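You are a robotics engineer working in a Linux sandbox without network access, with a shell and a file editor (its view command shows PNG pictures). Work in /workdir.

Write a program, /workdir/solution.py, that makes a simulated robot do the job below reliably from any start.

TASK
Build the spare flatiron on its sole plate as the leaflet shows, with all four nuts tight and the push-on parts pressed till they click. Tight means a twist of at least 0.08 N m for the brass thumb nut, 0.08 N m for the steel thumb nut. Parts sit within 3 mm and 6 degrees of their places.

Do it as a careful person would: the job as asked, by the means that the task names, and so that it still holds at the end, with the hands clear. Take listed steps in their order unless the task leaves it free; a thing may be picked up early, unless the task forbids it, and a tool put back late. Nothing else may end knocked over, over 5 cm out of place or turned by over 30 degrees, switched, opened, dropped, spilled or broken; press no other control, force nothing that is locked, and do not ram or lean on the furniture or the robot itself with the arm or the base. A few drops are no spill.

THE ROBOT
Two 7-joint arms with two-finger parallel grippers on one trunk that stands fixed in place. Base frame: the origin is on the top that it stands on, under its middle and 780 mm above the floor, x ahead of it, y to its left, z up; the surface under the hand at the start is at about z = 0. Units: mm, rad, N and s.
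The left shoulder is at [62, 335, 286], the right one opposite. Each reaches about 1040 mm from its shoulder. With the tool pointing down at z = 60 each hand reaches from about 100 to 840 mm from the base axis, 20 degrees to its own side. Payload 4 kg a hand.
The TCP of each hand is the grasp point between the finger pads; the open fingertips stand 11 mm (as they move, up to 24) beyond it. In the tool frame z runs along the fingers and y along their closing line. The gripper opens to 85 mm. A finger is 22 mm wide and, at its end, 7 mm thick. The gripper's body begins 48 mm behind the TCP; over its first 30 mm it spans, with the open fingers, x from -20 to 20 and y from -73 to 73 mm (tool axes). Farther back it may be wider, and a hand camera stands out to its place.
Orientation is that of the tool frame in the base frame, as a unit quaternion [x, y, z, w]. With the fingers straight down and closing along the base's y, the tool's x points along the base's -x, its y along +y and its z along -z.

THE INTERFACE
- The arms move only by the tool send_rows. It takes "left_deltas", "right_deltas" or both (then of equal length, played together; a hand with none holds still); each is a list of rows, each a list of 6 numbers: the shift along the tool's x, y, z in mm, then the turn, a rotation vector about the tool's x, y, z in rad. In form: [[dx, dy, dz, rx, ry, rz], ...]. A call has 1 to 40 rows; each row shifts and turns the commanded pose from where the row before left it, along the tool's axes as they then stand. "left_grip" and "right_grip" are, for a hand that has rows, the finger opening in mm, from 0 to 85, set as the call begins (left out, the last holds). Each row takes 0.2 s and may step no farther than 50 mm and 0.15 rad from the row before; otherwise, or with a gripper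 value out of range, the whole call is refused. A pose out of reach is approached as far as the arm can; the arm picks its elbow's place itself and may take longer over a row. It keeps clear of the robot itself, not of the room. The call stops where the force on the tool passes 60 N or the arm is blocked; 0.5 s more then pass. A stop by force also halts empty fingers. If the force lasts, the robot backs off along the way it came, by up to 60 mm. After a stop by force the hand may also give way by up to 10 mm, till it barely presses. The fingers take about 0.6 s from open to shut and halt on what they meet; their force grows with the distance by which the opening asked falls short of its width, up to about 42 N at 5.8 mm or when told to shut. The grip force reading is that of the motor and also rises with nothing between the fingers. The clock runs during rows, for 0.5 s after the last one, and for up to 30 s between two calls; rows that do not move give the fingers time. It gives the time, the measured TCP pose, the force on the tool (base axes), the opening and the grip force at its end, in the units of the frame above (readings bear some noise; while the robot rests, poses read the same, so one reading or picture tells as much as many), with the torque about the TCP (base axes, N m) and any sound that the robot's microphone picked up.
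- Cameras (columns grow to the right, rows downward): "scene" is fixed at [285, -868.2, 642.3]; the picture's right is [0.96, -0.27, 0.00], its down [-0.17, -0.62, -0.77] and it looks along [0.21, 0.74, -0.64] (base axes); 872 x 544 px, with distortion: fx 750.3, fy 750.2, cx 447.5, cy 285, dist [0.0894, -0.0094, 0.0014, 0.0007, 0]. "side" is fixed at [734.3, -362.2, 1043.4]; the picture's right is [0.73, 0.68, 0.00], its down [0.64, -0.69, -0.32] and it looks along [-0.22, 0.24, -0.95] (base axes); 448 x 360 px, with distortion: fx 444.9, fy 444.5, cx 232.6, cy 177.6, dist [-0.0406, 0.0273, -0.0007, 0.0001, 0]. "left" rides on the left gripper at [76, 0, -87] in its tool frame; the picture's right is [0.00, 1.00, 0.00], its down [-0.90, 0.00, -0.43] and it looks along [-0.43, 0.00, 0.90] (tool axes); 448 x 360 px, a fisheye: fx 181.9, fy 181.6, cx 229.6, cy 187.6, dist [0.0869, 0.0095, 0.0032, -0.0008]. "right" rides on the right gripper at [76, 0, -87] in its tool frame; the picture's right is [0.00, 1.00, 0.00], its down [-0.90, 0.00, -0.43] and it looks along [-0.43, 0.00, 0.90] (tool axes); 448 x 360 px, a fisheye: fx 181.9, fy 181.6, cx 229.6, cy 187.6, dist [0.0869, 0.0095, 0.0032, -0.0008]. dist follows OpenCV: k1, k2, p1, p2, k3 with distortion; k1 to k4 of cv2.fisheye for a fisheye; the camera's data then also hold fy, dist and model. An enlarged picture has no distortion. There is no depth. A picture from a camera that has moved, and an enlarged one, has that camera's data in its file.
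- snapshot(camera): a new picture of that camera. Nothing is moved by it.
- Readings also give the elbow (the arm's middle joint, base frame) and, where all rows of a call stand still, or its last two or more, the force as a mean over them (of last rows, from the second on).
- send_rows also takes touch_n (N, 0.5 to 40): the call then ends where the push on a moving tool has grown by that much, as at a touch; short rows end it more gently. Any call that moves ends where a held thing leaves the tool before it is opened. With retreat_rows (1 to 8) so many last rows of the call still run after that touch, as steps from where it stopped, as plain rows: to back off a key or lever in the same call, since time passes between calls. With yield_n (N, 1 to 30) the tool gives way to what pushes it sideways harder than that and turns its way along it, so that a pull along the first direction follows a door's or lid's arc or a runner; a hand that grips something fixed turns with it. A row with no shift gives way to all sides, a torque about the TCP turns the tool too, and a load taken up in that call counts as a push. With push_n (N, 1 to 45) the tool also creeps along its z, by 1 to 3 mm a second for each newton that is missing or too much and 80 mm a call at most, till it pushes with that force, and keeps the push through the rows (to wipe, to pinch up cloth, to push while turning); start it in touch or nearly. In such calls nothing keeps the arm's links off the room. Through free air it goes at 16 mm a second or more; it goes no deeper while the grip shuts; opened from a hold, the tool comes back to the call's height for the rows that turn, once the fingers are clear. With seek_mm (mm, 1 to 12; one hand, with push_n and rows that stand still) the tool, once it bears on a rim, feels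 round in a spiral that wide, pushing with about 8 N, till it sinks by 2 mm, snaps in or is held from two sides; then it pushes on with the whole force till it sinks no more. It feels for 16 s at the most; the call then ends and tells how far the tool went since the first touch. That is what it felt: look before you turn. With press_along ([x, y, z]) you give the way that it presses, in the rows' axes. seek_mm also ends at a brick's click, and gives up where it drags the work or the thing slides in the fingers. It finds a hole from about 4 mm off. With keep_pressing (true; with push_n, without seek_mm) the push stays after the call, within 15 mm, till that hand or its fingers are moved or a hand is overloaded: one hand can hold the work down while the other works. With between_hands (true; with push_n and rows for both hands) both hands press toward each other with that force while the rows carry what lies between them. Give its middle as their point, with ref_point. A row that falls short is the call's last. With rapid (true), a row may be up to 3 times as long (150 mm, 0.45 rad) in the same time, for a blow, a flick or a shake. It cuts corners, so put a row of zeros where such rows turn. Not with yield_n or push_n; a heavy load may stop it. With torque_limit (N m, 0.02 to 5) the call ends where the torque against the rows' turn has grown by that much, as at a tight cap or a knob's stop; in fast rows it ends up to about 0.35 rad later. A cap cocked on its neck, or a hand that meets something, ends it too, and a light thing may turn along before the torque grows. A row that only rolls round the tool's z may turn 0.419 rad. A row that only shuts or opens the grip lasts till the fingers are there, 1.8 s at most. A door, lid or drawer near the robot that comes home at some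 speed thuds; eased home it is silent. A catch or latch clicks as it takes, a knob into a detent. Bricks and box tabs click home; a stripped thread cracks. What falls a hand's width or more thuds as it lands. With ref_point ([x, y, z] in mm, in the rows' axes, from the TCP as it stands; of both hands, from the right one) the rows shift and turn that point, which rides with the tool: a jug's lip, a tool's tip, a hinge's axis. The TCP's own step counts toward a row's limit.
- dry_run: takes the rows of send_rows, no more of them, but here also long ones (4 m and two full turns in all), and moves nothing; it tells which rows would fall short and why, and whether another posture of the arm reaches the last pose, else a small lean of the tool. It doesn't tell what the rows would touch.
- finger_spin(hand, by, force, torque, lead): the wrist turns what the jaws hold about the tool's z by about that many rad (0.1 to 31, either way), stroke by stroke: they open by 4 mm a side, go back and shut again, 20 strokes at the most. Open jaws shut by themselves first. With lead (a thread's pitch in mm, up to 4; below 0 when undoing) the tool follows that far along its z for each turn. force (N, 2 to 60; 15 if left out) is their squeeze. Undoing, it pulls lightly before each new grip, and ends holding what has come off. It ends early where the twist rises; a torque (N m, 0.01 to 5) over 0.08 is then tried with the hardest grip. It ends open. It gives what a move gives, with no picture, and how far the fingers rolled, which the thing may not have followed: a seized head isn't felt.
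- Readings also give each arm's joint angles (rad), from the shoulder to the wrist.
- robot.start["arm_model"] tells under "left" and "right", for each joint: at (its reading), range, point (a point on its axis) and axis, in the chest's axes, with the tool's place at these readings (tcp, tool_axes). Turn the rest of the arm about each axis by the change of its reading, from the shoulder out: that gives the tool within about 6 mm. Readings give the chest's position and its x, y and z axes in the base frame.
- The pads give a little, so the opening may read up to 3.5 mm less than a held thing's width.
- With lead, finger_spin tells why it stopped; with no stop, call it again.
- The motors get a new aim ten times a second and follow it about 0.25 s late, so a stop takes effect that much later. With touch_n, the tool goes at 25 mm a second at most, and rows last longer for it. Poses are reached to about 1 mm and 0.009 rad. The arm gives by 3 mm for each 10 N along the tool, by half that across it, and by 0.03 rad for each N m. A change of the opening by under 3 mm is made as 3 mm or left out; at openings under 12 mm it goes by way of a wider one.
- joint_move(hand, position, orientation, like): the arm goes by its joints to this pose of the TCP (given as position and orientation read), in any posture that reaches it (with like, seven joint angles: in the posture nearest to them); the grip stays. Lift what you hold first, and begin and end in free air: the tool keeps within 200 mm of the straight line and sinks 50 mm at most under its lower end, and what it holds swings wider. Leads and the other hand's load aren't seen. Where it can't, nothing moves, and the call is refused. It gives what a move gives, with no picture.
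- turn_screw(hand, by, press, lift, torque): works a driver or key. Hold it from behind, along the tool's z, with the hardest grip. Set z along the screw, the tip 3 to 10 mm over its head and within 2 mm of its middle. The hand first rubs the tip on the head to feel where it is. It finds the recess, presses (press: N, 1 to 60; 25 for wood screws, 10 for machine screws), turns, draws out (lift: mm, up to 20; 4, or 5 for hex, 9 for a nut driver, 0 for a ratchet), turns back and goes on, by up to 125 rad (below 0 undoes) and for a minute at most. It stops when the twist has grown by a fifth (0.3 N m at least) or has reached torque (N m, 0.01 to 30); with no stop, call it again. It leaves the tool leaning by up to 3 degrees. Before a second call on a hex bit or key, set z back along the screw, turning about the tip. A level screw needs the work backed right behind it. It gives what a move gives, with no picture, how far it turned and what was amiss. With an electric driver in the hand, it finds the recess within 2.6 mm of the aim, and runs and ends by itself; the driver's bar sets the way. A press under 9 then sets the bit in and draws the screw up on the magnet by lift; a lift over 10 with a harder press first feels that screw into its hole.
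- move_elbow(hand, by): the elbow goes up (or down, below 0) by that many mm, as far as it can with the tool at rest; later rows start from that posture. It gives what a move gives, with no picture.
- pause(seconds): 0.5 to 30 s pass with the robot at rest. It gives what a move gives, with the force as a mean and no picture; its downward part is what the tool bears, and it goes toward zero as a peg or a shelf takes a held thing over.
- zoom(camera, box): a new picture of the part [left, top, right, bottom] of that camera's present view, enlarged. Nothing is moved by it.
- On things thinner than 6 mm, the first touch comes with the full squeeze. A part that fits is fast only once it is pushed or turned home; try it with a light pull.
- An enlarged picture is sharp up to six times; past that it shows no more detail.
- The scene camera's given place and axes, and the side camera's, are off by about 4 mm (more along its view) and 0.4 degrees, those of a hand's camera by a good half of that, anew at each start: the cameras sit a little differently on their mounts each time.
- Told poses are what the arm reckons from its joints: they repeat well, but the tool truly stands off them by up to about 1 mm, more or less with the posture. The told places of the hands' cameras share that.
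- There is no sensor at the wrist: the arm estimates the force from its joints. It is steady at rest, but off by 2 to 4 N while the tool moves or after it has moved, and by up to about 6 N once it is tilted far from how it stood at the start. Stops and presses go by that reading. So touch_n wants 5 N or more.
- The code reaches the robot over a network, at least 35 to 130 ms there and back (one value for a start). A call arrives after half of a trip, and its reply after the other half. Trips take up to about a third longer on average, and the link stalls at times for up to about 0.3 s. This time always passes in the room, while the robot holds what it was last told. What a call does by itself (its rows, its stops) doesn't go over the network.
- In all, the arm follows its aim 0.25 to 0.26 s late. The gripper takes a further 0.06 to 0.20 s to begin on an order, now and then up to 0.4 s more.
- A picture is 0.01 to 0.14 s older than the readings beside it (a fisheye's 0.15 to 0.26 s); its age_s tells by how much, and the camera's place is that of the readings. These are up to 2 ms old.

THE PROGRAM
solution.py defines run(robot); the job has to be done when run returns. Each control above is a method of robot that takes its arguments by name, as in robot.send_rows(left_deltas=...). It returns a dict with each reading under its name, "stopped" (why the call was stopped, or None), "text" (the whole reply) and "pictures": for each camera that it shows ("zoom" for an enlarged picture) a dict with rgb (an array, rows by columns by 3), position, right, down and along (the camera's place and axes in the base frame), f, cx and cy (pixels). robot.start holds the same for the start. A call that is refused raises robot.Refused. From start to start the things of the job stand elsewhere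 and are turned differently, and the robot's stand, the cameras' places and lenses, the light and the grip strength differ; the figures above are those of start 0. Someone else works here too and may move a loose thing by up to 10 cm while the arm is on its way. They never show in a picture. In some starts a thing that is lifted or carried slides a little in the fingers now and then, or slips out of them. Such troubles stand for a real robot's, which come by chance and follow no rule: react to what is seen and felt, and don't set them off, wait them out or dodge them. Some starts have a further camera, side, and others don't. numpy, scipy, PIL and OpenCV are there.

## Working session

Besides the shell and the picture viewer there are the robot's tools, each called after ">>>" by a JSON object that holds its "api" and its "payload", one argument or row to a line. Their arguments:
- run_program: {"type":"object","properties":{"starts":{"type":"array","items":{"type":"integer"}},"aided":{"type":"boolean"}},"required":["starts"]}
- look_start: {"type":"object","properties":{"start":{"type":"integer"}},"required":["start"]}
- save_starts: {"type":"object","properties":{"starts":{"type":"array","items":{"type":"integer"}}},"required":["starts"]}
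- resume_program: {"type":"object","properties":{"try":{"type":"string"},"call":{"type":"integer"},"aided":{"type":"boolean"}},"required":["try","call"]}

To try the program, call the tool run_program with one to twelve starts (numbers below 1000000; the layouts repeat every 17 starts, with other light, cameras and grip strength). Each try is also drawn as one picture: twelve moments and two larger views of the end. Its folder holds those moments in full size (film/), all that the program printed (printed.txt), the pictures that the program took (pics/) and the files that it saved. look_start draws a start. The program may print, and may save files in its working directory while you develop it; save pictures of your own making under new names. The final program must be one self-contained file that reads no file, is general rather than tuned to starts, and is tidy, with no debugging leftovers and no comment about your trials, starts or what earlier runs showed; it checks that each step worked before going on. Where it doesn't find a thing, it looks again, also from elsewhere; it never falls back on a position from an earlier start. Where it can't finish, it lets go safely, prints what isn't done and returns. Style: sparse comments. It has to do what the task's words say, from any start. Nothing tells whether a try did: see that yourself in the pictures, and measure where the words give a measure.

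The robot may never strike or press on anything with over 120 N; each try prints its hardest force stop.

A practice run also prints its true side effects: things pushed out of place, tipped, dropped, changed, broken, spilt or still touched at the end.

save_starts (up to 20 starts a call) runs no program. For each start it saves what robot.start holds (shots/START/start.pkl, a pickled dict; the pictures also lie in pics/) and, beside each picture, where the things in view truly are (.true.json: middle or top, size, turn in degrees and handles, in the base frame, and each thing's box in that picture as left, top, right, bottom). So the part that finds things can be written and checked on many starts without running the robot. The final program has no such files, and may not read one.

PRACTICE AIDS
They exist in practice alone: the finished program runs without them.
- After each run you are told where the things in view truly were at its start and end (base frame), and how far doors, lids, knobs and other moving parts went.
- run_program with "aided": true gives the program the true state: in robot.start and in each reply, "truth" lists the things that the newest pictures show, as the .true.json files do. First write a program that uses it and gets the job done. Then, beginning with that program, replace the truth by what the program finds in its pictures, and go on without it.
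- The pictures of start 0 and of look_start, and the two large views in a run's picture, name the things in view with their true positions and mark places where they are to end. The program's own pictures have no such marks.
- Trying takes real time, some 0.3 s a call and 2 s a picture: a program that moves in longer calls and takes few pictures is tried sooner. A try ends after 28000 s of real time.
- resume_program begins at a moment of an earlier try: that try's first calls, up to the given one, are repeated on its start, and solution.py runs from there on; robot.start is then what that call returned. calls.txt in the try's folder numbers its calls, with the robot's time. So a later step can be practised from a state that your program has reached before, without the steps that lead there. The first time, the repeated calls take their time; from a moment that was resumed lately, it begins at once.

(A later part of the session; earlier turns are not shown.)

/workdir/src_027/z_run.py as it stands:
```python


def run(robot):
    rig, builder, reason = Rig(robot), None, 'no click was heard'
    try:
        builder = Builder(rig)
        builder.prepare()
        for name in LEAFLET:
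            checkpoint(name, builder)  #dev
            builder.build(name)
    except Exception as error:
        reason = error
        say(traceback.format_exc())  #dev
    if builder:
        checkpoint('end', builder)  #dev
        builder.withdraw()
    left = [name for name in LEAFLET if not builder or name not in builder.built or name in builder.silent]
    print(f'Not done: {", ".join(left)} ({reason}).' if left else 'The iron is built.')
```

```bash
cd /workdir; ls; ls dev src; cat dev/x9.py; cat dev/build.py
```

```text
data
dev
old
pics
runs
shots
solution.py
src
src_022
src_023
src_024
src_025
src_027
start0
dev:
base.py
build.py
cal0.pkl
crop.py
crops.py
data.py
e1.py
e2.py
e3.py
e4.py
e5.py
ed.py
elbows.py
ends.py
feat.py
gen.py
hooks.py
lab.py
lab2.py
lib.py
m_board.py
m_cover.py
m_deck.py
m_finger.py
m_handle.py
m_handle2.py
m_plate.py
m_refit.py
m_rests.py
m_small.py
m_small2.py
m_sole.py
m_sole2.py
match.py
mk_sweeps.py
mv.py
ortho.py
para.py
r1.py
scores.py
seen
sheet.py
show.py
sim.py
simall.sh
snaps.py
sole.pkl
state.py
t_board.py
t_cal.py
t_cal2.py
t_droop.py
t_find.py
t_joint.py
t_meas.py
t_models.py
t_plan.py
t_press.py
t_rank.py
t_realign.py
t_rests.py
t_review.py
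t_s2.py
t_s3.py
t_s4.py
t_s5.py
t_s6.py
t_smoke.py
t_survey.py
t_sway.py
truth.py
v.py
x1.py
x2.py
x3.py
x4.py
x5.py
x6.py
x7.py
x8.py
x9.py

src:
a_geom.py
b_parts.py
c_view.py
d_arm.py
e_plan.py
f_find.py
g_scout.py
h_job.py
z_run.py
SCHEDULE = [([448.6, 101.2, 305.5, 505.7, -309.4, 305.3], {'element': 'descent', 'plate': 'descent', 'left brass nut': 'descent', 'right brass nut': 'descent', 'spacer': 'descent', 'thermostat': 'descent'}), ([375.9, -9.3, 277.6, 469.7, -415.6, 248.2], {'element': 'hover', 'plate': 'hover', 'left brass nut': 'hover', 'right brass nut': 'hover', 'spacer': 'hover', 'thermostat': 'hover'}), ([458.0, 40.5, 256.4, 457.8, -428.4, 249.8], {'left brass nut': 'sight', 'right brass nut': 'sight', 'spacer': 'sight', 'thermostat': 'sight'}), ([447.9, 102.1, 287.1, 461.9, -423.9, 354.5], {'element': 'sight', 'plate': 'between', 'left brass nut': 'between', 'right brass nut': 'between', 'spacer': 'between', 'thermostat': 'between'}), ([542.1, 37.7, 281.4, 494.4, -419.6, 305.1], {'spindle': 'descent', 'block': 'descent', 'fuse': 'descent', 'cover': 'descent', 'deck': 'descent', 'front steel nut': 'descent'}), ([542.9, -20.1, 314.9, 490.9, -471.9, 322.9], {'spindle': 'hover', 'block': 'hover', 'fuse': 'hover', 'cover': 'hover', 'deck': 'hover', 'front steel nut': 'hover'}), ([375.8, -19.1, 335.0, 405.0, -609.2, 346.4], {'spindle': 'sight', 'block': 'sight', 'fuse': 'sight', 'cover': 'sight', 'deck': 'sight', 'front steel nut': 'sight'}), ([493.0, 526.8, 269.3, 443.9, -442.9, 292.1], {'spindle': 'between', 'block': 'between', 'fuse': 'between', 'cover': 'between', 'deck': 'between', 'front steel nut': 'between'}), ([542.1, 35.0, 304.6, 404.9, -363.2, 279.7], {'rear steel nut': 'descent', 'knob': 'descent', 'handle': 'descent', 'bulb': 'descent', 'sleeve':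 'descent', 'cap': 'descent'}), ([541.4, 44.7, 341.3, 405.9, -361.0, 293.8], {'rear steel nut': 'hover', 'knob': 'hover', 'handle': 'hover', 'bulb': 'hover', 'sleeve': 'hover', 'cap': 'hover'}), ([543.4, -11.2, 290.4, 480.8, -525.8, 260.7], {'rear steel nut': 'sight', 'knob': 'sight', 'bulb': 'sight', 'sleeve': 'sight', 'cap': 'sight'}), ([542.8, 21.2, 289.3, 432.5, -453.8, 343.2], {'rear steel nut': 'between', 'knob': 'between', 'handle': 'between', 'bulb': 'between', 'sleeve': 'between', 'cap': 'between'})]

def run(robot):
    s = robot.start; key = np.r_[s['left_position'], s['right_position']]
    plan = dict(min(SCHEDULE, key=lambda e: np.linalg.norm(e[0] - key))[1]); say('schedule', plan)
    DEV['seen'] = s.get('truth') or []
    B = Builder(Rig(robot)); B.prepare()
    state = dict(name=None, seating=False, sights=0)
    def slip(phase):
        arm = B.held.arm; plan.pop(state['name'])
        say('SLIP', state['name'], phase, (inv(B.seat_of(LEAFLET[state['name']])) @ arm.pose @ inv(B.held.inner))[:3, 3])
        move(arm, grip=arm.width + 9, still=3); move(arm, grip=0, still=4)
    def due(phase): return state['seating'] and B.held and plan.get(state['name']) == phase
    move, travel, seat, check, recover = Arm.move, B.travel, B.seat, B.check_hold, B.recover
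    def move2(arm, *poses, **o):
        if due('descent') and o.get('touch_n') == 6:
            move(arm, lifted(poses[0], 4 + 0.7 * LEAFLET[state['name']].rise), step=3, touch_n=6); slip('descent')
        return move(arm, *poses, **o)
    def travel2(arm, goal, **o):
        state['sights'] += 1
        if due('between') and state['sights'] == 2:
            travel(arm, pose(goal[:3, :3], 0.6 * arm.aim[:3, 3] + 0.4 * goal[:3, 3])); slip('between'); raise Trouble('the part left the fingers')
        travel(arm, goal, **o)
        if due('sight'): slip('sight')
    def seat2(step):
        state.update(seating=True, sights=0)
        try: return seat(step)
        finally: state['seating'] = False
    def check2():
        if due('hover'): slip('hover')
        return check()
    def recover2(step, body):
        recover(step, body)
        for t in DEV.get('seen', []):
            if true_kind(t) is step.kind: say('   truly', t['name'], carry(inv(B.sole.pose), np.array(t['centre'], float)), t['tilt'], t['yaw'])
    Arm.move = move2
    for n, f in dict(travel=travel2, seat=seat2, check_hold=check2, recover=recover2).items(): setattr(Builder, n, staticmethod(f))
    names = list(LEAFLET); wanted = list(plan); last = names.index(wanted[-1])
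    skip = [] if last < 6 else ['left brass nut', 'right brass nut'] + (['block', 'fuse'] if last > 11 else [])
    for name in names[:last + 1]:
        if name in skip: continue
        state['name'], t0 = name, DEV['t']; DEV['limit'] = t0 + 800; DEV['t0'] = time.time()
        checkpoint(name, B)
        try:
            B.build(name)
            if name in wanted: say('RESULT', name, 'ok', round(DEV['t'] - t0))
        except (Exception, Late) as e:
            say('RESULT', name, 'FAILED', repr(e)[:80], '' if isinstance(e, (Late, Hopeless)) else traceback.format_exc()); print('FAILED', name)
            DEV['limit'] = 1e9
            show('failed ' + name, B.stereo(carry(B.sole.pose, (0, 0, 50)), 140, 200), [])
            if name not in ('left brass nut', 'right brass nut', 'fuse', 'knob', 'sleeve'): break
            B.free_hand()
    DEV['limit'] = 1e9
    B.withdraw()
"""build.py MAIN [state file]: solution.py = src + dev hooks + dev/MAIN.py ;  build.py final"""
import sys,glob,base64,re,os
src=''.join(open(f).read() for f in sorted(glob.glob('/workdir/src/[a-y]_*.py')))
if sys.argv[1]=='final':
    out=''.join(l for l in (src+open('/workdir/src/z_run.py').read()).splitlines(True) if not l.rstrip().endswith('#dev'))
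else:
    out=src+'\n\n'+open('/workdir/dev/hooks.py').read()+open('/workdir/dev/truth.py').read()
    out+=open('/workdir/src/z_run.py' if sys.argv[1]=='dev' else f'/workdir/dev/{sys.argv[1]}.py').read()
    if len(sys.argv)>2:
        out+=f"\nSTATE={base64.b64encode(open(sys.argv[2],'rb').read())!r}\nSTATE_CALL={int(sys.argv[3] if len(sys.argv)>3 else os.path.basename(sys.argv[2]).split('_')[1])}\n"
compile(out,'solution.py','exec'); open('/workdir/solution.py','w').write(out); print(len(out.splitlines()),'lines')
RUN 022 causes: (1) straight move between two vantage poses hit the rear long stud (sole is loose on the board, board loose on table); (2) plan_strokes clearance==level margin bug; (3) find() chose the other nut while one sat on the stud; (4) fuse lifted after pressing took the block along; (5) outer knuckle model too slim (handle); (6) programs share my 4 GB: surveys OOM-killed with 12 in parallel; (7) s9 spindle along board edge needs end-to-end hold. Cap dev runs (abort early): batch took 7 h.
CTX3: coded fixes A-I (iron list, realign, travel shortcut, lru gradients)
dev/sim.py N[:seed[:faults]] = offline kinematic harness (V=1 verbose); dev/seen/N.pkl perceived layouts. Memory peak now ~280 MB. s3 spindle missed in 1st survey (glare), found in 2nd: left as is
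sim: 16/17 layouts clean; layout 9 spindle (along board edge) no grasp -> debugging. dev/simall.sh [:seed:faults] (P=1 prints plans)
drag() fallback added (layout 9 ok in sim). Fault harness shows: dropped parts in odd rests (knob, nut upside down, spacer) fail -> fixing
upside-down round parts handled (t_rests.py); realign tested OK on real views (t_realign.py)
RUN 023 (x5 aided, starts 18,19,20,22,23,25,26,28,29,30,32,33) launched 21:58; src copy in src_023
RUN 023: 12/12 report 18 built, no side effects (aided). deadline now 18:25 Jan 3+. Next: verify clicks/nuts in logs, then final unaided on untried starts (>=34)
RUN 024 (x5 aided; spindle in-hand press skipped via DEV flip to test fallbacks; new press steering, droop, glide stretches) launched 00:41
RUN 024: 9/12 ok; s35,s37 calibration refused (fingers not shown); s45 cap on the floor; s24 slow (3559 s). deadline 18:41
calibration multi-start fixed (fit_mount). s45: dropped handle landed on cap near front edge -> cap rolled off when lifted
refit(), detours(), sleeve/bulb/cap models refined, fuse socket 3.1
RUN 025 (x5 UNAIDED, starts 46-57) launched 04:08
RUN 025: 11/12 built unaided; s57 failed at cover (cover left at z=57, thermostat 43)
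CTX: s57 = spindle+thermostat tipped 11 deg after pinch press -> straighten(); joint_move refusals -> swing_in_stages; testing by resume (x7)
RUN 026 (resume s57): straighten 3/3 OK, staged swing OK
RUN 027 (x5 UNAIDED, starts 58-69) launched 07:18
RUN 027: 11/12; s65: element slipped on descent, fingers shut on the side studs, recover lifted the sole 60 mm -> fell tilted on the jig. Fix: free_hand opens first. Sleeve end-to-end hold dropped.
RUN 029 (x9 aided: injected drops over the iron, starts 1-8,11,12,13,15); finder: buried() for parts on pins, seat hint in recover
```

```bash
cd /workdir; cat src/h_job.py
```

```text
class Builder(Scout):
    def __init__(self, rig):
        super().__init__(rig)
        self.built, self.silent, self.clicks, self.threaded, self.tried = {}, [], 0, False, []

    def seat_of(self, step):
        return (self.built[step.host] if step.host else self.sole).pose @ step.seat

    @property
    def clicked(self):
        return self.rig.clicks > self.clicks

    def observe(self, arm, kind, T):
        if kind.large:
            spots = [((x, 0, kind.size[2] * (0.5 if kind is HANDLE else 1)), 46 if kind is HANDLE else 40) for x in (48, -52)]
        else:
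            spots = [(kind.middle, kind.radius + 9)]
        return [view for point, radius in spots for view in self.look(arm, carry(T, point), radius)]

    def views_from(self, arm, hover, body, opening):
        """Pictures of the body from beside the hover pose and from it."""
        aside = self.vantage(arm, hover, [(-55, 0, -10), (0, 50, -10), (0, -50, -10), (0, 0, -60)], opening)
        self.take_over(arm)
        views = []
        for T in [*aside[:1], hover]:
            self.travel(arm, T, grip=opening, still=3)
            views += self.observe(arm, body.kind, body.pose)
        return views

    # Planning

    def plan_seat(self, step, body):
        kind = body.kind
        straight = kind.turns or kind.fit == 'screw' or body.tilt < 0.7

        def wanted(hold, way):
            fits = angle(way, -Z) < 0.01 if straight else 0.6 < angle(way, -Z) < 1.6
            return Z if fits and hold is kind.holds[0] else None

        def goals(grasp):
            spins = [0, np.pi][:kind.turns] or HEADINGS
            return np.array([self.seat_of(step) @ pose(turn(Z, a)) @ grasp.spin for a in spins]), 0

        grasps = [g for g in self.world.grasps(body, wanted, 9) if g.tips[:, 2].min() > GAP - 0.05]
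        return self.world.choose(grasps, goals, self.active, step.rise + 12)

    def spots(self, body):
        """Free places on the board, well within reach."""
        world = self.world
        hx, hy = BOARD_HALF - 45 - 0.4 * body.kind.radius
        places = carry(world.board.pose, [(x, y, 0) for x in np.arange(-hx, hx, 20) for y in np.arange(-hy, hy, 20)])
        free = np.min([b.shape.distance(carry(inv(b.pose), places + [0, 0, 4])) for b in world.bodies + self.leads if b is not body], 0)
        away = np.linalg.norm(places - self.sole.pose[:3, 3], axis=1)
        chosen = []
        for k in np.argsort(away / 12 - np.minimum(free - body.kind.radius, 45)):
            if len(chosen) < 4 and all(np.linalg.norm(places[k] - c) > 70 for c in chosen):
                chosen.append(places[k])
        return chosen

    def spare_goals(self, body, R):
        """For a grasp, the free places at which it can put the part down turned to R, and their bonus."""
        kind, world = body.kind, self.world
        places = np.array([resting(kind, turn(Z, a) @ R, p) for p in self.spots(body) for a in HEADINGS[::2]])
        free = world.clearance(places, kind.balls, bodies=[b for b in world.bodies if b is not body], cap=20)
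        bonus = np.where(free > 12, -0.2 * (np.arange(len(places)) // 12), -99)
        if abs(R[2, 2]) < 0.5:
            ways = unit(-places[:, :3, 2] - Z)
            lines = unit(np.cross(ways, Z))
            hands = np.array([pose(np.c_[np.cross(y, z), y, z], T[:3, 3]) for y, z, T in zip(lines, ways, places)])
            bonus += 5 * np.max([world.postures(arm, hands @ pose(turn(Z, a)))[1]
                                 for arm in self.rig.arms for a in (0, np.pi)], 0) - 5

        def goals(grasp):
            here = places @ pose(swing(leaning(kind, R, (grasp.spin @ grasp.inner)[:3, 2]), R[2])) @ grasp.spin
            lowest = carry(here[0], kind.shape.corners)[:, 2].min()
            drop = max(0, lowest + GAP - carry(here[0], grasp.tips)[:, 2].min())
            return np.array([lifted(T, world.floors[1] - lowest + drop) for T in here]), bonus - 0.3 * drop - 99 * (drop > 4)

        return goals

    def plan_move(self, body, R):
        """A grasp and a free place to put the part down, turned to R."""
        def wanted(hold, way):
            spin = turn(Z, heading(way) * (body.kind.turns == 0))
            up = spin @ leaning(body.kind, R, way @ spin)
            if body.kind.turns == 0:
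                fits = abs(angle(way, -Z) - angle(up, Z)) < 1.0 and (hold.line is None or abs(R[2, 2]) < 0.5)
            else:
                fits = abs(hold.line @ R[2]) < 0.1 and angle(way, -up) < 1.0
            return up if fits else None

        grasps = self.world.grasps(body, wanted, 0.5 * (R[2, 2] > 0.9))
        return self.world.choose(grasps, self.spare_goals(body, R), self.active, 30)

    def plan(self, step, body):
        """The next grasp, and whether it takes the part to its seat; if not, nearer to upright or to a handier place."""
        grasp = self.plan_seat(step, body)
        if grasp:
            return grasp, True
        now, poor = at_rest(body.kind, body.pose[:3, :3])[2, 2], None
        for R in sorted(rests(body.kind), key=lambda R: -R[2, 2]):
            grasp = self.plan_move(body, R) if R[2, 2] > now - 0.1 else None
            if grasp and grasp.merit > 2.3 and not (poor and body.handled and R[2, 2] < now + 0.1):
                return grasp, False
            poor = poor or grasp
        return poor, False

    # Picking and putting down

    def hover(self, grasp):
        depth = (carry(inv(grasp.inner), grasp.body.shape.corners)[:, 2]).min()
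        return backed(grasp.pose, np.clip(tip(grasp.hold.width) - depth + 14, 30, 65))

    def measure(self, grasp, first):
        """Brings the hand over the part and fits its pose anew; at first, the handle's both ways round."""
        body, screens = grasp.body, self.screens(grasp.body)
        views = self.views_from(grasp.arm, self.hover(grasp), body, grasp.opening)
        guesses = [Body(body.kind, body.pose @ pose(turn(Z, a))) for a in [0, np.pi][:1 + (first and body.kind is HANDLE)]]
        fits = [judged(body.kind, refined(guess, views, screens, self.world.floors, 6), views, screens) for guess in guesses]
        found = max(fits, key=lambda b: b.evidence)
        say('measure', body.kind.name, found.middle - body.middle, np.degrees(rotvec(found.pose[:3, :3] @ body.pose[:3, :3].T)), [round(b.score, 2) for b in fits], np.degrees(found.tilt))  #dev
        show('pick ' + body.kind.name, views, [(body, found.pose)], screens)  #dev
        if found.score < POSSIBLE:
            raise Trouble('the part is not where it was')
        body.pose = found.pose

    def pick(self, grasp):
        arm, body, hold = grasp.arm, grasp.body, grasp.hold
        self.travel(arm, self.hover(grasp), grip=grasp.opening, still=1)
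        self.go(arm, backed(grasp.pose, 25), step=20)
        for force in (8, 12):
            arm.move(grasp.pose, step=5, touch_n=force)
            if apart(arm.pose, grasp.pose)[0] < 2:
                arm.grip(0)
                break
        say('grip', arm.width, arm.reading('finger_force'), arm.reading('contact_force'), (inv(grasp.pose) @ arm.pose)[:3, 3])  #dev
        if not -5.5 < arm.width - hold.width < 3.5:
            arm.grip(grasp.opening)
            arm.move(self.hover(grasp), step=15)
            raise Trouble('the fingers did not close on the part')
        held = inv(arm.pose) @ body.pose
        line = held[:3, :3] @ hold.line if hold.line is not None else unit(Y - held[:3, 2] * held[1, 2])
        R = swing(line * np.sign(line[1]), Y) @ held[:3, :3]
        grasp.inner = inv(pose(R, carry(held, hold.middle) * [1, 0, 1] - R @ hold.middle))
        self.held = grasp

    def check_hold(self):
        """Fits the part's pose in the hand; tells whether it still sits as it was taken."""
        grasp = self.held
        arm, body, was, pivot = grasp.arm, grasp.body, inv(grasp.inner), grasp.hold.middle
        views = self.observe(arm, body.kind, arm.pose @ was)
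        for view in views:
            view.camera, view.screens = arm.mount, [(view.screens[0][0], np.eye(4), 0.6)]
        fits = [fit(body.shape, was, views, reaches + (2, 1.5, 1, 0.7, 0.5, 0.5), spread, pivot=pivot)
                for reaches, spread in (((), [0.6, 0.3, 0.4, 0.006, 0.02, 0.006]), ((7, 5, 4, 3), [2, 0.3, 2, 0.006, 0.15, 0.006]))]
        scores = [support(body.shape, T, views) for T in fits]
        slid = scores[1] > scores[0] + 0.12
        T = fits[int(slid)]
        for F, s in zip(fits, scores): say('  held', carry(F, pivot) - carry(was, pivot), np.degrees(rotvec(F[:3, :3] @ was[:3, :3].T)), s, arm.width)  #dev
        show('held ' + body.kind.name, views, [(body, T)])  #dev
        if max(scores) > 0.3:
            grasp.inner = inv(T)
        distance, twist = apart(T @ shift(*pivot), was @ shift(*pivot))
        return max(scores) > 0.3 and distance < 2 and twist < 0.09

    def let_go(self):
        grasp, self.held = self.held, None
        grasp.body.pose = grasp.arm.pose @ inv(grasp.inner)
        grasp.arm.move(grip=grasp.opening, still=2)
        self.go(grasp.arm, self.hover(grasp), step=15)

    def put_down(self):
        grasp = self.held
        arm, body = grasp.arm, grasp.body
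        self.travel(arm, lifted(grasp.goal, 20) @ grasp.inner, still=3)
        self.check_hold()
        target = lifted(grasp.goal, -4) @ grasp.inner
        self.go(arm, lifted(target, 18), step=10)
        for force in (6, 9):
            arm.move(target, step=3, touch_n=force)
            if arm.pose[2, 3] < target[2, 3] + 7:
                break
        say('put down', (arm.pose @ inv(grasp.inner) - grasp.goal)[:3, 3], arm.reading('contact_force'))  #dev
        self.let_go()
        place = np.r_[body.middle[:2], self.world.floor(body.middle)]
        body.pose = resting(body.kind, at_rest(body.kind, body.pose[:3, :3]), place)
        body.sure, body.handled = False, True

    def set_aside(self):
        """Puts the held part down at a free place, upright if that can be done."""
        grasp, options = self.held, [(-20, self.held.body.pose)]
        for R in rests(grasp.body.kind):
            merit, goal = self.world.best_goal(grasp.arm, grasp, self.spare_goals(grasp.body, R), 30)
            options.append((merit + 5 * R[2, 2], goal))
        grasp.goal = max(options, key=lambda o: o[0])[1]
        self.put_down()

    def drag(self, body):
        """Draws a part that cannot be grasped toward free room, with the shut fingertips on its top."""
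        world, ways = self.world, np.c_[np.cos(HEADINGS), np.sin(HEADINGS), 0 * HEADINGS]
        places, corners = body.middle + 15 * ways, carry(body.pose, body.shape.corners)
        walls = [b for b in world.bodies if b is not body] + [world.board] * int(world.floor(body.middle) < world.floors[1])
        room = np.min([b.shape.distance(carry(inv(b.pose), places)) for b in walls], 0)
        room -= 99 * (carry(inv(world.board.pose), places)[:, 1] < -BOARD_HALF[1] - 18)
        top, options = corners[corners[:, 2] > corners[:, 2].max() - 0.5].mean(0), []
        for k, flip, lean in product(np.argsort(-room)[:7], (0, np.pi), (0, 0.25, -0.25, 0.5, -0.5)):
            R = turn(ways[k], lean) @ downward(HEADINGS[k] + flip)
            edge = R @ [0, -PAD_THICK * np.sign(R[2, 1].round(3)), tip(0)]
            stroke = np.array([pose(R, top - edge + d * ways[k]) for d in (-6, 9, 24)])
            if world.clearance(stroke, gripper_balls(0, 0), [body]).min() > 1.5:
                eases = [(world.postures(arm, stroke)[1].min(), arm) for arm in self.rig.arms]
                options += [(room[k] + 2 * ease - 2 * abs(lean), arm, stroke) for ease, arm in eases if ease > 0]
        merit, arm, (start, _, end) = max(options, key=lambda o: o[0], default=(-1, None, [None] * 3))
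        if merit < 0:
            raise Trouble('there is no way to grasp it')
        self.take_over(arm)
        self.travel(arm, lifted(start, 40), grip=0, still=3)
        self.go(arm, lifted(start, 8), step=10, still=2)
        arm.move(lifted(start, -3), step=1.5, touch_n=5)
        end = lifted(end, arm.pose[2, 3] - start[2, 3] - 0.7)
        say('drag', (arm.pose - start)[:3, 3], (end - start)[:3, 3], arm.reading('contact_force'))  #dev
        arm.move(end, step=2.5, still=2, loaded=True)
        self.go(arm, lifted(end, 30), step=8)
        body.pose, body.sure, body.handled = moved(body.pose, (end - start)[:3, 3] * [0.5, 0.5, 0]), False, True

    def realign(self):
        """Looks whether the iron still stands where it did; if not, all is looked over anew."""
        top = [self.sole, *(b for b in self.built.values() if b.kind in (ELEMENT, PLATE, COVER, DECK))][-1]
        views, fits = self.stereo(top.middle, 140, 230), []
        for k, T in enumerate((top.pose, slid(top, views))):
            screens = [(b.shape, T @ inv(top.pose) @ b.pose, 0.3) for b in self.iron if b is not top]
            T = fit(top.shape, T, views, (4, 3, 2, 1.5, 1, 1), [3, 3, 0.3, 1e-4, 1e-4, 0.03], screens=screens)
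            fits.append((support(top.shape, T, views, screens) - 0.1 * k, T))
        score, T = max(fits, key=lambda f: f[0])
        distance, twist = apart(T, top.pose)
        say('realign', top.kind.name, [round(f[0], 2) for f in fits], distance, twist)  #dev
        show('realign', views, [(top, T)])  #dev
        if score > 0.3 and distance + 100 * twist > 3:
            self.displace(self.iron, T @ inv(top.pose))
        if score < 0.3 or distance + 100 * twist > 6:
            self.survey()

    def free_hand(self):
        """Gets the hand empty and clear. Fingers that have lost their part may have shut on another, so they open first."""
        arm = self.active or self.rig.arms[0]
        if self.held:
            arm.move(still=5)
            if not self.holding():
                body = self.held.body
                body.pose, self.held = arm.pose @ inv(self.held.inner), None
                body.pose[2, 3] -= body.middle[2] - self.world.floors[1] - 15
        if not self.held:
            arm.move(grip=arm.width + 8, still=5)
        arm.move(lifted(arm.aim, np.clip(260 - arm.aim[2, 3], 0, 60)), step=10, touch_n=20)
        if self.held:
            self.set_aside()

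    def recover(self, step, body):
        """Frees the hand, and looks afresh at the iron and round where the part was last; it may be on its pins."""
        self.free_hand()
        self.realign()
        if body and body not in self.iron:
            self.forget([body])
            seated = Body(step.kind, lifted(self.seat_of(step), 3))
            near = np.linalg.norm((seated.middle - body.middle)[:2]) < 30
            self.look_round((seated if near else body).middle, body.kind, [body] + [seated] * int(near))

    # Seating

    def sight_pins(self, pins, hover, screens):
        """Two poses near the hover from which the pins show past the fingers and the held part."""
        grasp = self.held
        arm, body, width = grasp.arm, grasp.body, grasp.hold.width
        out = 28 + 0.65 * (body.kind.size[1] if body.kind.large else width)
        offsets = [(x, y, z) for x in (0, -out) for y in (0, out, -out) for z in (0, -20, -45)]
< truncated lines 278-288 >
...+ merit[:, None] + 4 * np.minimum(np.arccos(np.clip(unit(rays) @ unit(rays).T, -1, 1)), 0.55)
        pair = list(np.unravel_index(pairs.argmax(), pairs.shape))
        say('sight', [(inv(hover) @ T)[:3, 3].round() for T in places[pair]], np.array(seen)[pair], np.degrees(angle(*rays[pair])), len(places))  #dev
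        return sorted(places[pair], key=lambda T: apart(T, arm.aim)[0])

    def aim_at_pins(self, step, spin):
        """Looks at the pins from two sides and fits the pose of the part that bears them."""
        grasp = self.held
        arm, body = grasp.arm, grasp.body
        host = self.built[step.host] if step.host else self.sole
        hover = lifted(self.seat_of(step) @ spin, step.rise + 12) @ grasp.inner
        pins, screens, views = carry(host.pose, step.pins - [0, 0, 4]), self.screens(host, body), []
        spots = [(pin, 16) for pin in pins]
        if 0 < np.linalg.norm(pins[0] - pins[-1]) < 40:
            spots = [(pins.mean(0), 26)]
        for T in self.sight_pins(pins, hover, screens):
            self.travel(arm, T, still=3)
            for view in [view for spot in spots for view in self.look(arm, *spot)]:
                view.screens.append((body.shape, view.tool @ inv(grasp.inner), 1.0))
                views.append(view)
        pivot = step.pins.mean(0)
        score, T = refit(host, views, screens, pivot, 0.01 if len(step.pins) > 1 else 1e-4)
        say('pins', carry(T, pivot) - carry(host.pose, pivot), np.degrees(rotvec(T[:3, :3] @ host.pose[:3, :3].T)), score, len(views))  #dev
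        show('pins ' + body.kind.name, views, [(host, T)], screens)  #dev
        if score < 0.3:
            raise Trouble('its pins are not where they were')
        R, root = swing(T[:3, 2], host.pose[:3, 2]) @ T[:3, :3], pivot + [7, 0, -7]
        self.displace(self.iron, pose(R, carry(T, root) - R @ root) @ inv(host.pose))

    def seat(self, step):
        """Lowers the held part over its pins and lets go once it is on them."""
        grasp = self.held
        arm, kind = grasp.arm, step.kind
        spin = pose((inv(self.seat_of(step)) @ grasp.goal)[:3, :3])
        for last in (False, True):
            self.aim_at_pins(step, spin)
            home = self.seat_of(step) @ spin
            self.travel(arm, lifted(home, step.rise + 8) @ grasp.inner, still=3)
            if not self.check_hold():
                raise Trouble('the part slid in the fingers')
            self.go(arm, lifted(home, step.rise + 3) @ grasp.inner, step=4)
            deep = 2.0 if kind.fit == 'loose' else step.rise + (1 if kind is FUSE else -2.5)
            for force in (6, 10):
                arm.move(lifted(home, -4) @ grasp.inner, step=4, touch_n=force)
                height = (arm.pose @ inv(grasp.inner) - home)[2, 3]
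                say('touch', (arm.pose @ inv(grasp.inner) - home)[:3, 3], arm.reading('contact_force'))  #dev
                if height < deep or not self.holding():
                    break
            if not self.clicked and not self.holding():
                raise Trouble('the part left the fingers')
            if kind.fit == 'push' and height < deep and not self.clicked:
                arm.press((8, 16, 24))
            if self.clicked or height < deep or last and height < (step.rise - 0.5 if kind.fit == 'push' else min(step.rise - 3, 8)):
                self.iron.append(grasp.body)
                return self.let_go()
            self.go(arm, lifted(home, step.rise + 12) @ grasp.inner, step=6)
        raise Trouble('it does not go over its pins')

    def is_on(self, step, body, highest):
        """Whether the part is on its pins, the right way round, and at most so far above its seat."""
        T = inv(self.seat_of(step)) @ body.pose
        yaw = wrap(body.kind.turns * heading(T[:3, 0])) / max(body.kind.turns, 1)
        lean = angle(T[:3, 2], Z) - 1.5 * body.kind.droop
        return np.hypot(*T[:2, 3]) < 4.5 and -3 < T[2, 3] < highest and max(lean, abs(yaw)) < 0.1

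    def over(self, body, width, lift, yaws=HEADINGS):
        """The handiest arm and downward pose with the fingertips so far over the part's top, or as near as is free."""
        top = carry(body.pose, (0, 0, 64 if body.kind is HANDLE else body.kind.size[2])) + (tip(width) + lift) * Z
        raises = np.repeat([0, 15, 30, 45, 60] if lift > 0 else [0], len(yaws))
        poses = np.array([pose(downward(a), top + h * Z) for a, h in zip(np.resize(yaws, len(raises)), raises)])
        free = self.world.clearance(poses, gripper_balls(width, width), [] if lift > 0 else [body], 8) / 2 - raises / 20
        options = []
        for arm in self.rig.arms:
            merit = 2 * self.world.postures(arm, poses)[1] + free - [0.4 * apart(arm.aim, T)[1] for T in poses]
            options.append((merit.max() + (arm is self.active), arm, poses[merit.argmax()]))
        return max(options, key=lambda o: o[0])[1:]

    def inspect(self, step, body, arm, hover, opening):
        """Fits the pose of a part that should be on its pins; gives its height over its seat."""
        views, screens = self.views_from(arm, hover, body, opening), self.screens(body)
        seat, was = self.seat_of(step), body.pose
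        if body.kind.turns != 1:
            spin = heading((inv(seat) @ body.pose)[:3, 0])
            seat = seat @ pose(turn(Z, np.pi * round(spin / np.pi) if body.kind.turns else spin))
        lean = 1e-3 if body.kind.fit == 'screw' else 0.02 + body.kind.droop / 3
        hanging = pose(seat[:3, :3] @ turn(Y, body.kind.droop), body.pose[:3, 3])
        fits = [fit(body.shape, T, views, (3, 2.5, 2, 1.5, 1, 0.7, 0.5, 0.5), [1.5, 1.5, 3, lean, lean, 0.02], screens=screens)
                for T in (seat, lifted(seat, 2.5), lifted(seat, 5), hanging)]
        score, body.pose = max(((support(body.shape, T, views, screens), T) for T in fits), key=lambda f: f[0])
        say('inspect', (body.pose - seat)[:3, 3], np.degrees(rotvec(body.pose[:3, :3] @ seat[:3, :3].T)), score)  #dev
        show('inspect ' + body.kind.name, views, [(body, body.pose)], screens)  #dev
        seen = score > 0.3 and self.is_on(step, body, step.rise)
        if not seen and not self.clicked:
            body.pose = was
            if not self.threaded:
                self.iron.remove(body)
            raise Trouble('it is not on its pins')
        body.pose = pose(seat[:3, :3], (body.pose if seen else seat)[:3, 3])
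        return (body.pose - seat)[2, 3]

    def press_home(self, body, pinch):
        """Presses on the part's top with the shut fingertips, or on its shoulder with its pin pinched between them."""
        arm, T = self.over(body, 0, 0)
        self.take_over(arm)
        self.travel(arm, lifted(T, 45), grip=9 * pinch, still=3)
        self.go(arm, lifted(T, 8), step=10, still=2)
        arm.move(lifted(T, -8 - 7 * pinch), step=3, touch_n=6)
        if pinch:
            arm.move(grip=0, still=3)
        say('top', (arm.pose - T)[:3, 3], pinch, arm.width)  #dev
        if not self.clicked:
            arm.press((12, 22, 32, 40, 47, 53))
        if pinch:
            arm.move(grip=16, still=4)
        self.go(arm, lifted(T, 25), step=10)

    def fasten(self, step, body):
        """Checks that a part that is not a nut sits down, pressing it till it clicks where it has to."""
        for presses in range(4):
            height = self.inspect(step, body, *self.over(body, 50, 20), 50)
            if step.kind.fit == 'loose' or self.clicked or presses == 3:
                break
            self.press_home(body, step.kind is SPINDLE and presses != 1)
        if height > 2.5 and not self.clicked:
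            self.iron.remove(body)
            raise Trouble('it stands too high')

    def straighten(self, body):
        """Stands the spindle upright between the jaws if it has tipped over with the thermostat, which is loose on its pins."""
        foot = -6 * Z
        for _ in range(4):
            views = self.views_from(*self.over(body, 50, 20), body, 50)
            score, T = swayed(body, views, self.screens(body), foot)
            say('sway', score, np.degrees(angle(T[:3, 2], Z)), np.degrees(heading(T[:3, 2])), carry(T, foot) - carry(body.pose, foot))  #dev
            show('sway', views, [(body, T)], self.screens(body))  #dev
            if score < 0.5 or angle(T[:3, 2], Z) < 0.04:
                return
            body.pose[:2, 3] = carry(T, foot)[:2]
            yaws = [heading(T[:3, 2]) + side * np.pi / 2 + off for side in (1, -1) for off in (0, 0.2, -0.2)]
            arm, grasp = self.over(body, 32, -17, yaws)
            self.take_over(arm)
            self.travel(arm, lifted(grasp, 40), grip=32, still=3)
            self.go(arm, grasp, step=5, touch_n=10)
            arm.grip(0)
            arm.press((8,))
            arm.move(grip=32, still=3)
            self.go(arm, lifted(grasp, 40), step=10)

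    # Tightening

    def plan_strokes(self, body, hub, balls):
        """The arm, the first heading and the length of the longest strokes that meet nothing."""
        yaws = np.arange(63) * 2 * np.pi / 63
        poses = np.array([pose(downward(-a), hub) for a in yaws])
        free = np.min([self.world.clearance(p, balls, [body]) for p in (shift(0, 0, h) @ poses for h in (1, 12))], 0) > 2
        options = []
        for arm in self.rig.arms:
            q, room = (v[:, 0] for v in arm.solve(poses, [0.0])[:2])
            good = np.tile(free & (room > 0.45), 2)
            for k in range(len(yaws)):
                n = min(np.argmin(np.r_[good[k:], False]) - 1, 28)
                merit = n + 12 * (arm is self.rig.arms[0]) - abs(q[(k + n // 2) % len(yaws), 6])
                if n > 5:
                    options.append((merit, arm, -yaws[k], n * yaws[1]))
        if not options:
            raise Trouble('there is no room to turn the nut')
        return max(options, key=lambda o: o[0])[1:]

    def tighten(self, step, body):
        """Runs the nut down to its seat and on till the fingers slip round it, at last under the hardest grip."""
        width, seat = step.kind.holds[0].width, self.seat_of(step)
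        opening, level = width + 8, seat[2, 3] + 2 + tip(width)
        arm, yaw, stroke = self.plan_strokes(body, np.r_[body.pose[:2, 3], level], gripper_balls(opening, width))
        say('strokes', arm.side, np.degrees(yaw), stroke)  #dev
        hover = pose(downward(yaw), np.r_[body.pose[:2, 3], level + step.kind.size[2] + 14])
        height = self.inspect(step, body, arm, hover, opening)
        for _ in range(5):
            start, last = pose(downward(yaw), np.r_[body.pose[:2, 3], level]), self.threaded and height < 1.8
            self.go(arm, start, step=6)
            due = 2 * np.pi * (max(height, 0 if self.threaded else 5) / THREAD + (1.2 if last else 0.4))
            while due > 0:
                turned = arm.roll(start, min(stroke, max(due, 1)), 0.3, width - 3)
                arm.roll(start @ pose(turn(Z, turned)), -turned, 0.3, opening)
                self.mind_elbow(arm)
                due -= max(turned, 0.3)
                nut_truth(self, arm, body, last)  #dev
            if last:
                arm.roll(start, min(stroke, 0.9), 0.06, 0)
                arm.move(grip=opening, still=4)
                nut_truth(self, arm, body, last)  #dev
            self.go(arm, lifted(arm.aim, hover[2, 3] - level), step=15)
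            height = self.inspect(step, body, arm, hover, opening)
            self.threaded = self.threaded or height < 3.5
            say('nut', height, last)  #dev
            if last and height < 1.8:
                return
        raise Hopeless('a nut does not come tight')

    # The job

    def advance(self, step, body):
        """Takes the part one move nearer to its seat."""
        self.forget([b for b in self.loose if b is not body and self.sole.shape.distance(
            carry(inv(self.sole.pose), [b.middle]) * [1, 1, 0])[0] < 1])
        if self.is_on(step, body, 2.5 if step.kind.fit == 'loose' else step.rise - 1):
            return self.iron.append(body)
        for again in (False, True):
            grasp, direct = self.plan(step, body)
            if grasp is None:
                return self.drag(body)
            self.tried = [(grasp.arm, grasp.pose, 3)]
            distance, twist = apart(grasp.arm.aim, self.hover(grasp))
            if not again or distance > 25 or twist > 0.4:
                self.measure(grasp, not again)
        say('plan', direct, grasp.arm.side, 'w', grasp.hold.width, 'tool', grasp.pose[:3, 2], 'tips', grasp.tips[:, 2].min(), 'merit', grasp.merit, 'lean', np.degrees(angle(grasp.goal[:3, 2], Z)), 'goal', (grasp.goal @ grasp.inner)[:3, [0, 2]].T.ravel())  #dev
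        self.pick(grasp)
        if direct:
            self.seat(step)
        else:
            self.put_down()

    def build(self, name):
        step, body, trouble, near = LEAFLET[name], None, None, self.sole.middle
        self.threaded, self.misses, self.world.shunned = False, [], []
        self.clicks = self.rig.clicks + (step.host in self.silent)  # A host that has not clicked yet is pressed along.
        for _ in range(14):
            try:
                if trouble:
                    self.recover(step, body)
                    trouble = None
                if body not in self.iron:
                    if step.kind is COVER:
                        self.straighten(self.built['spindle'])
                    near, body = body.middle if body else near, None
                    body = self.find(step.kind, self.seat_of(step)[:3, 3], near)
                    self.advance(step, body)
                if body in self.iron:
                    (self.tighten if step.kind.fit == 'screw' else self.fasten)(step, body)
                    body.pose[2, 3] = self.seat_of(step)[2, 3]
                    self.built[name] = body
                    if step.kind.fit == 'push':
                        self.silent = [n for n in self.silent if n != step.host] if self.clicked else self.silent + [name]
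                    return
            except (Trouble, self.rig.robot.Refused) as error:
                trouble, self.world.shunned, self.tried = str(error), self.world.shunned + self.tried, []
                self.misses += [body.middle] if body else []
                say('TROUBLE', name, trouble[:150])  #dev
        raise Hopeless(trouble or 'it cannot be brought upright')

    def withdraw(self):
        """Puts down whatever is held and takes both hands clear."""
        try:
            self.free_hand()
        except Trouble:
            if self.holding():
                self.active.move(lifted(self.active.aim, -200), step=5, touch_n=8)
            self.held = None
            self.free_hand()
        for arm in sorted(self.rig.arms, key=lambda arm: arm is not self.active):
            try:
                self.park(arm)
            except Trouble:
                arm.move(lifted(arm.aim, 100), step=10, touch_n=20)
```

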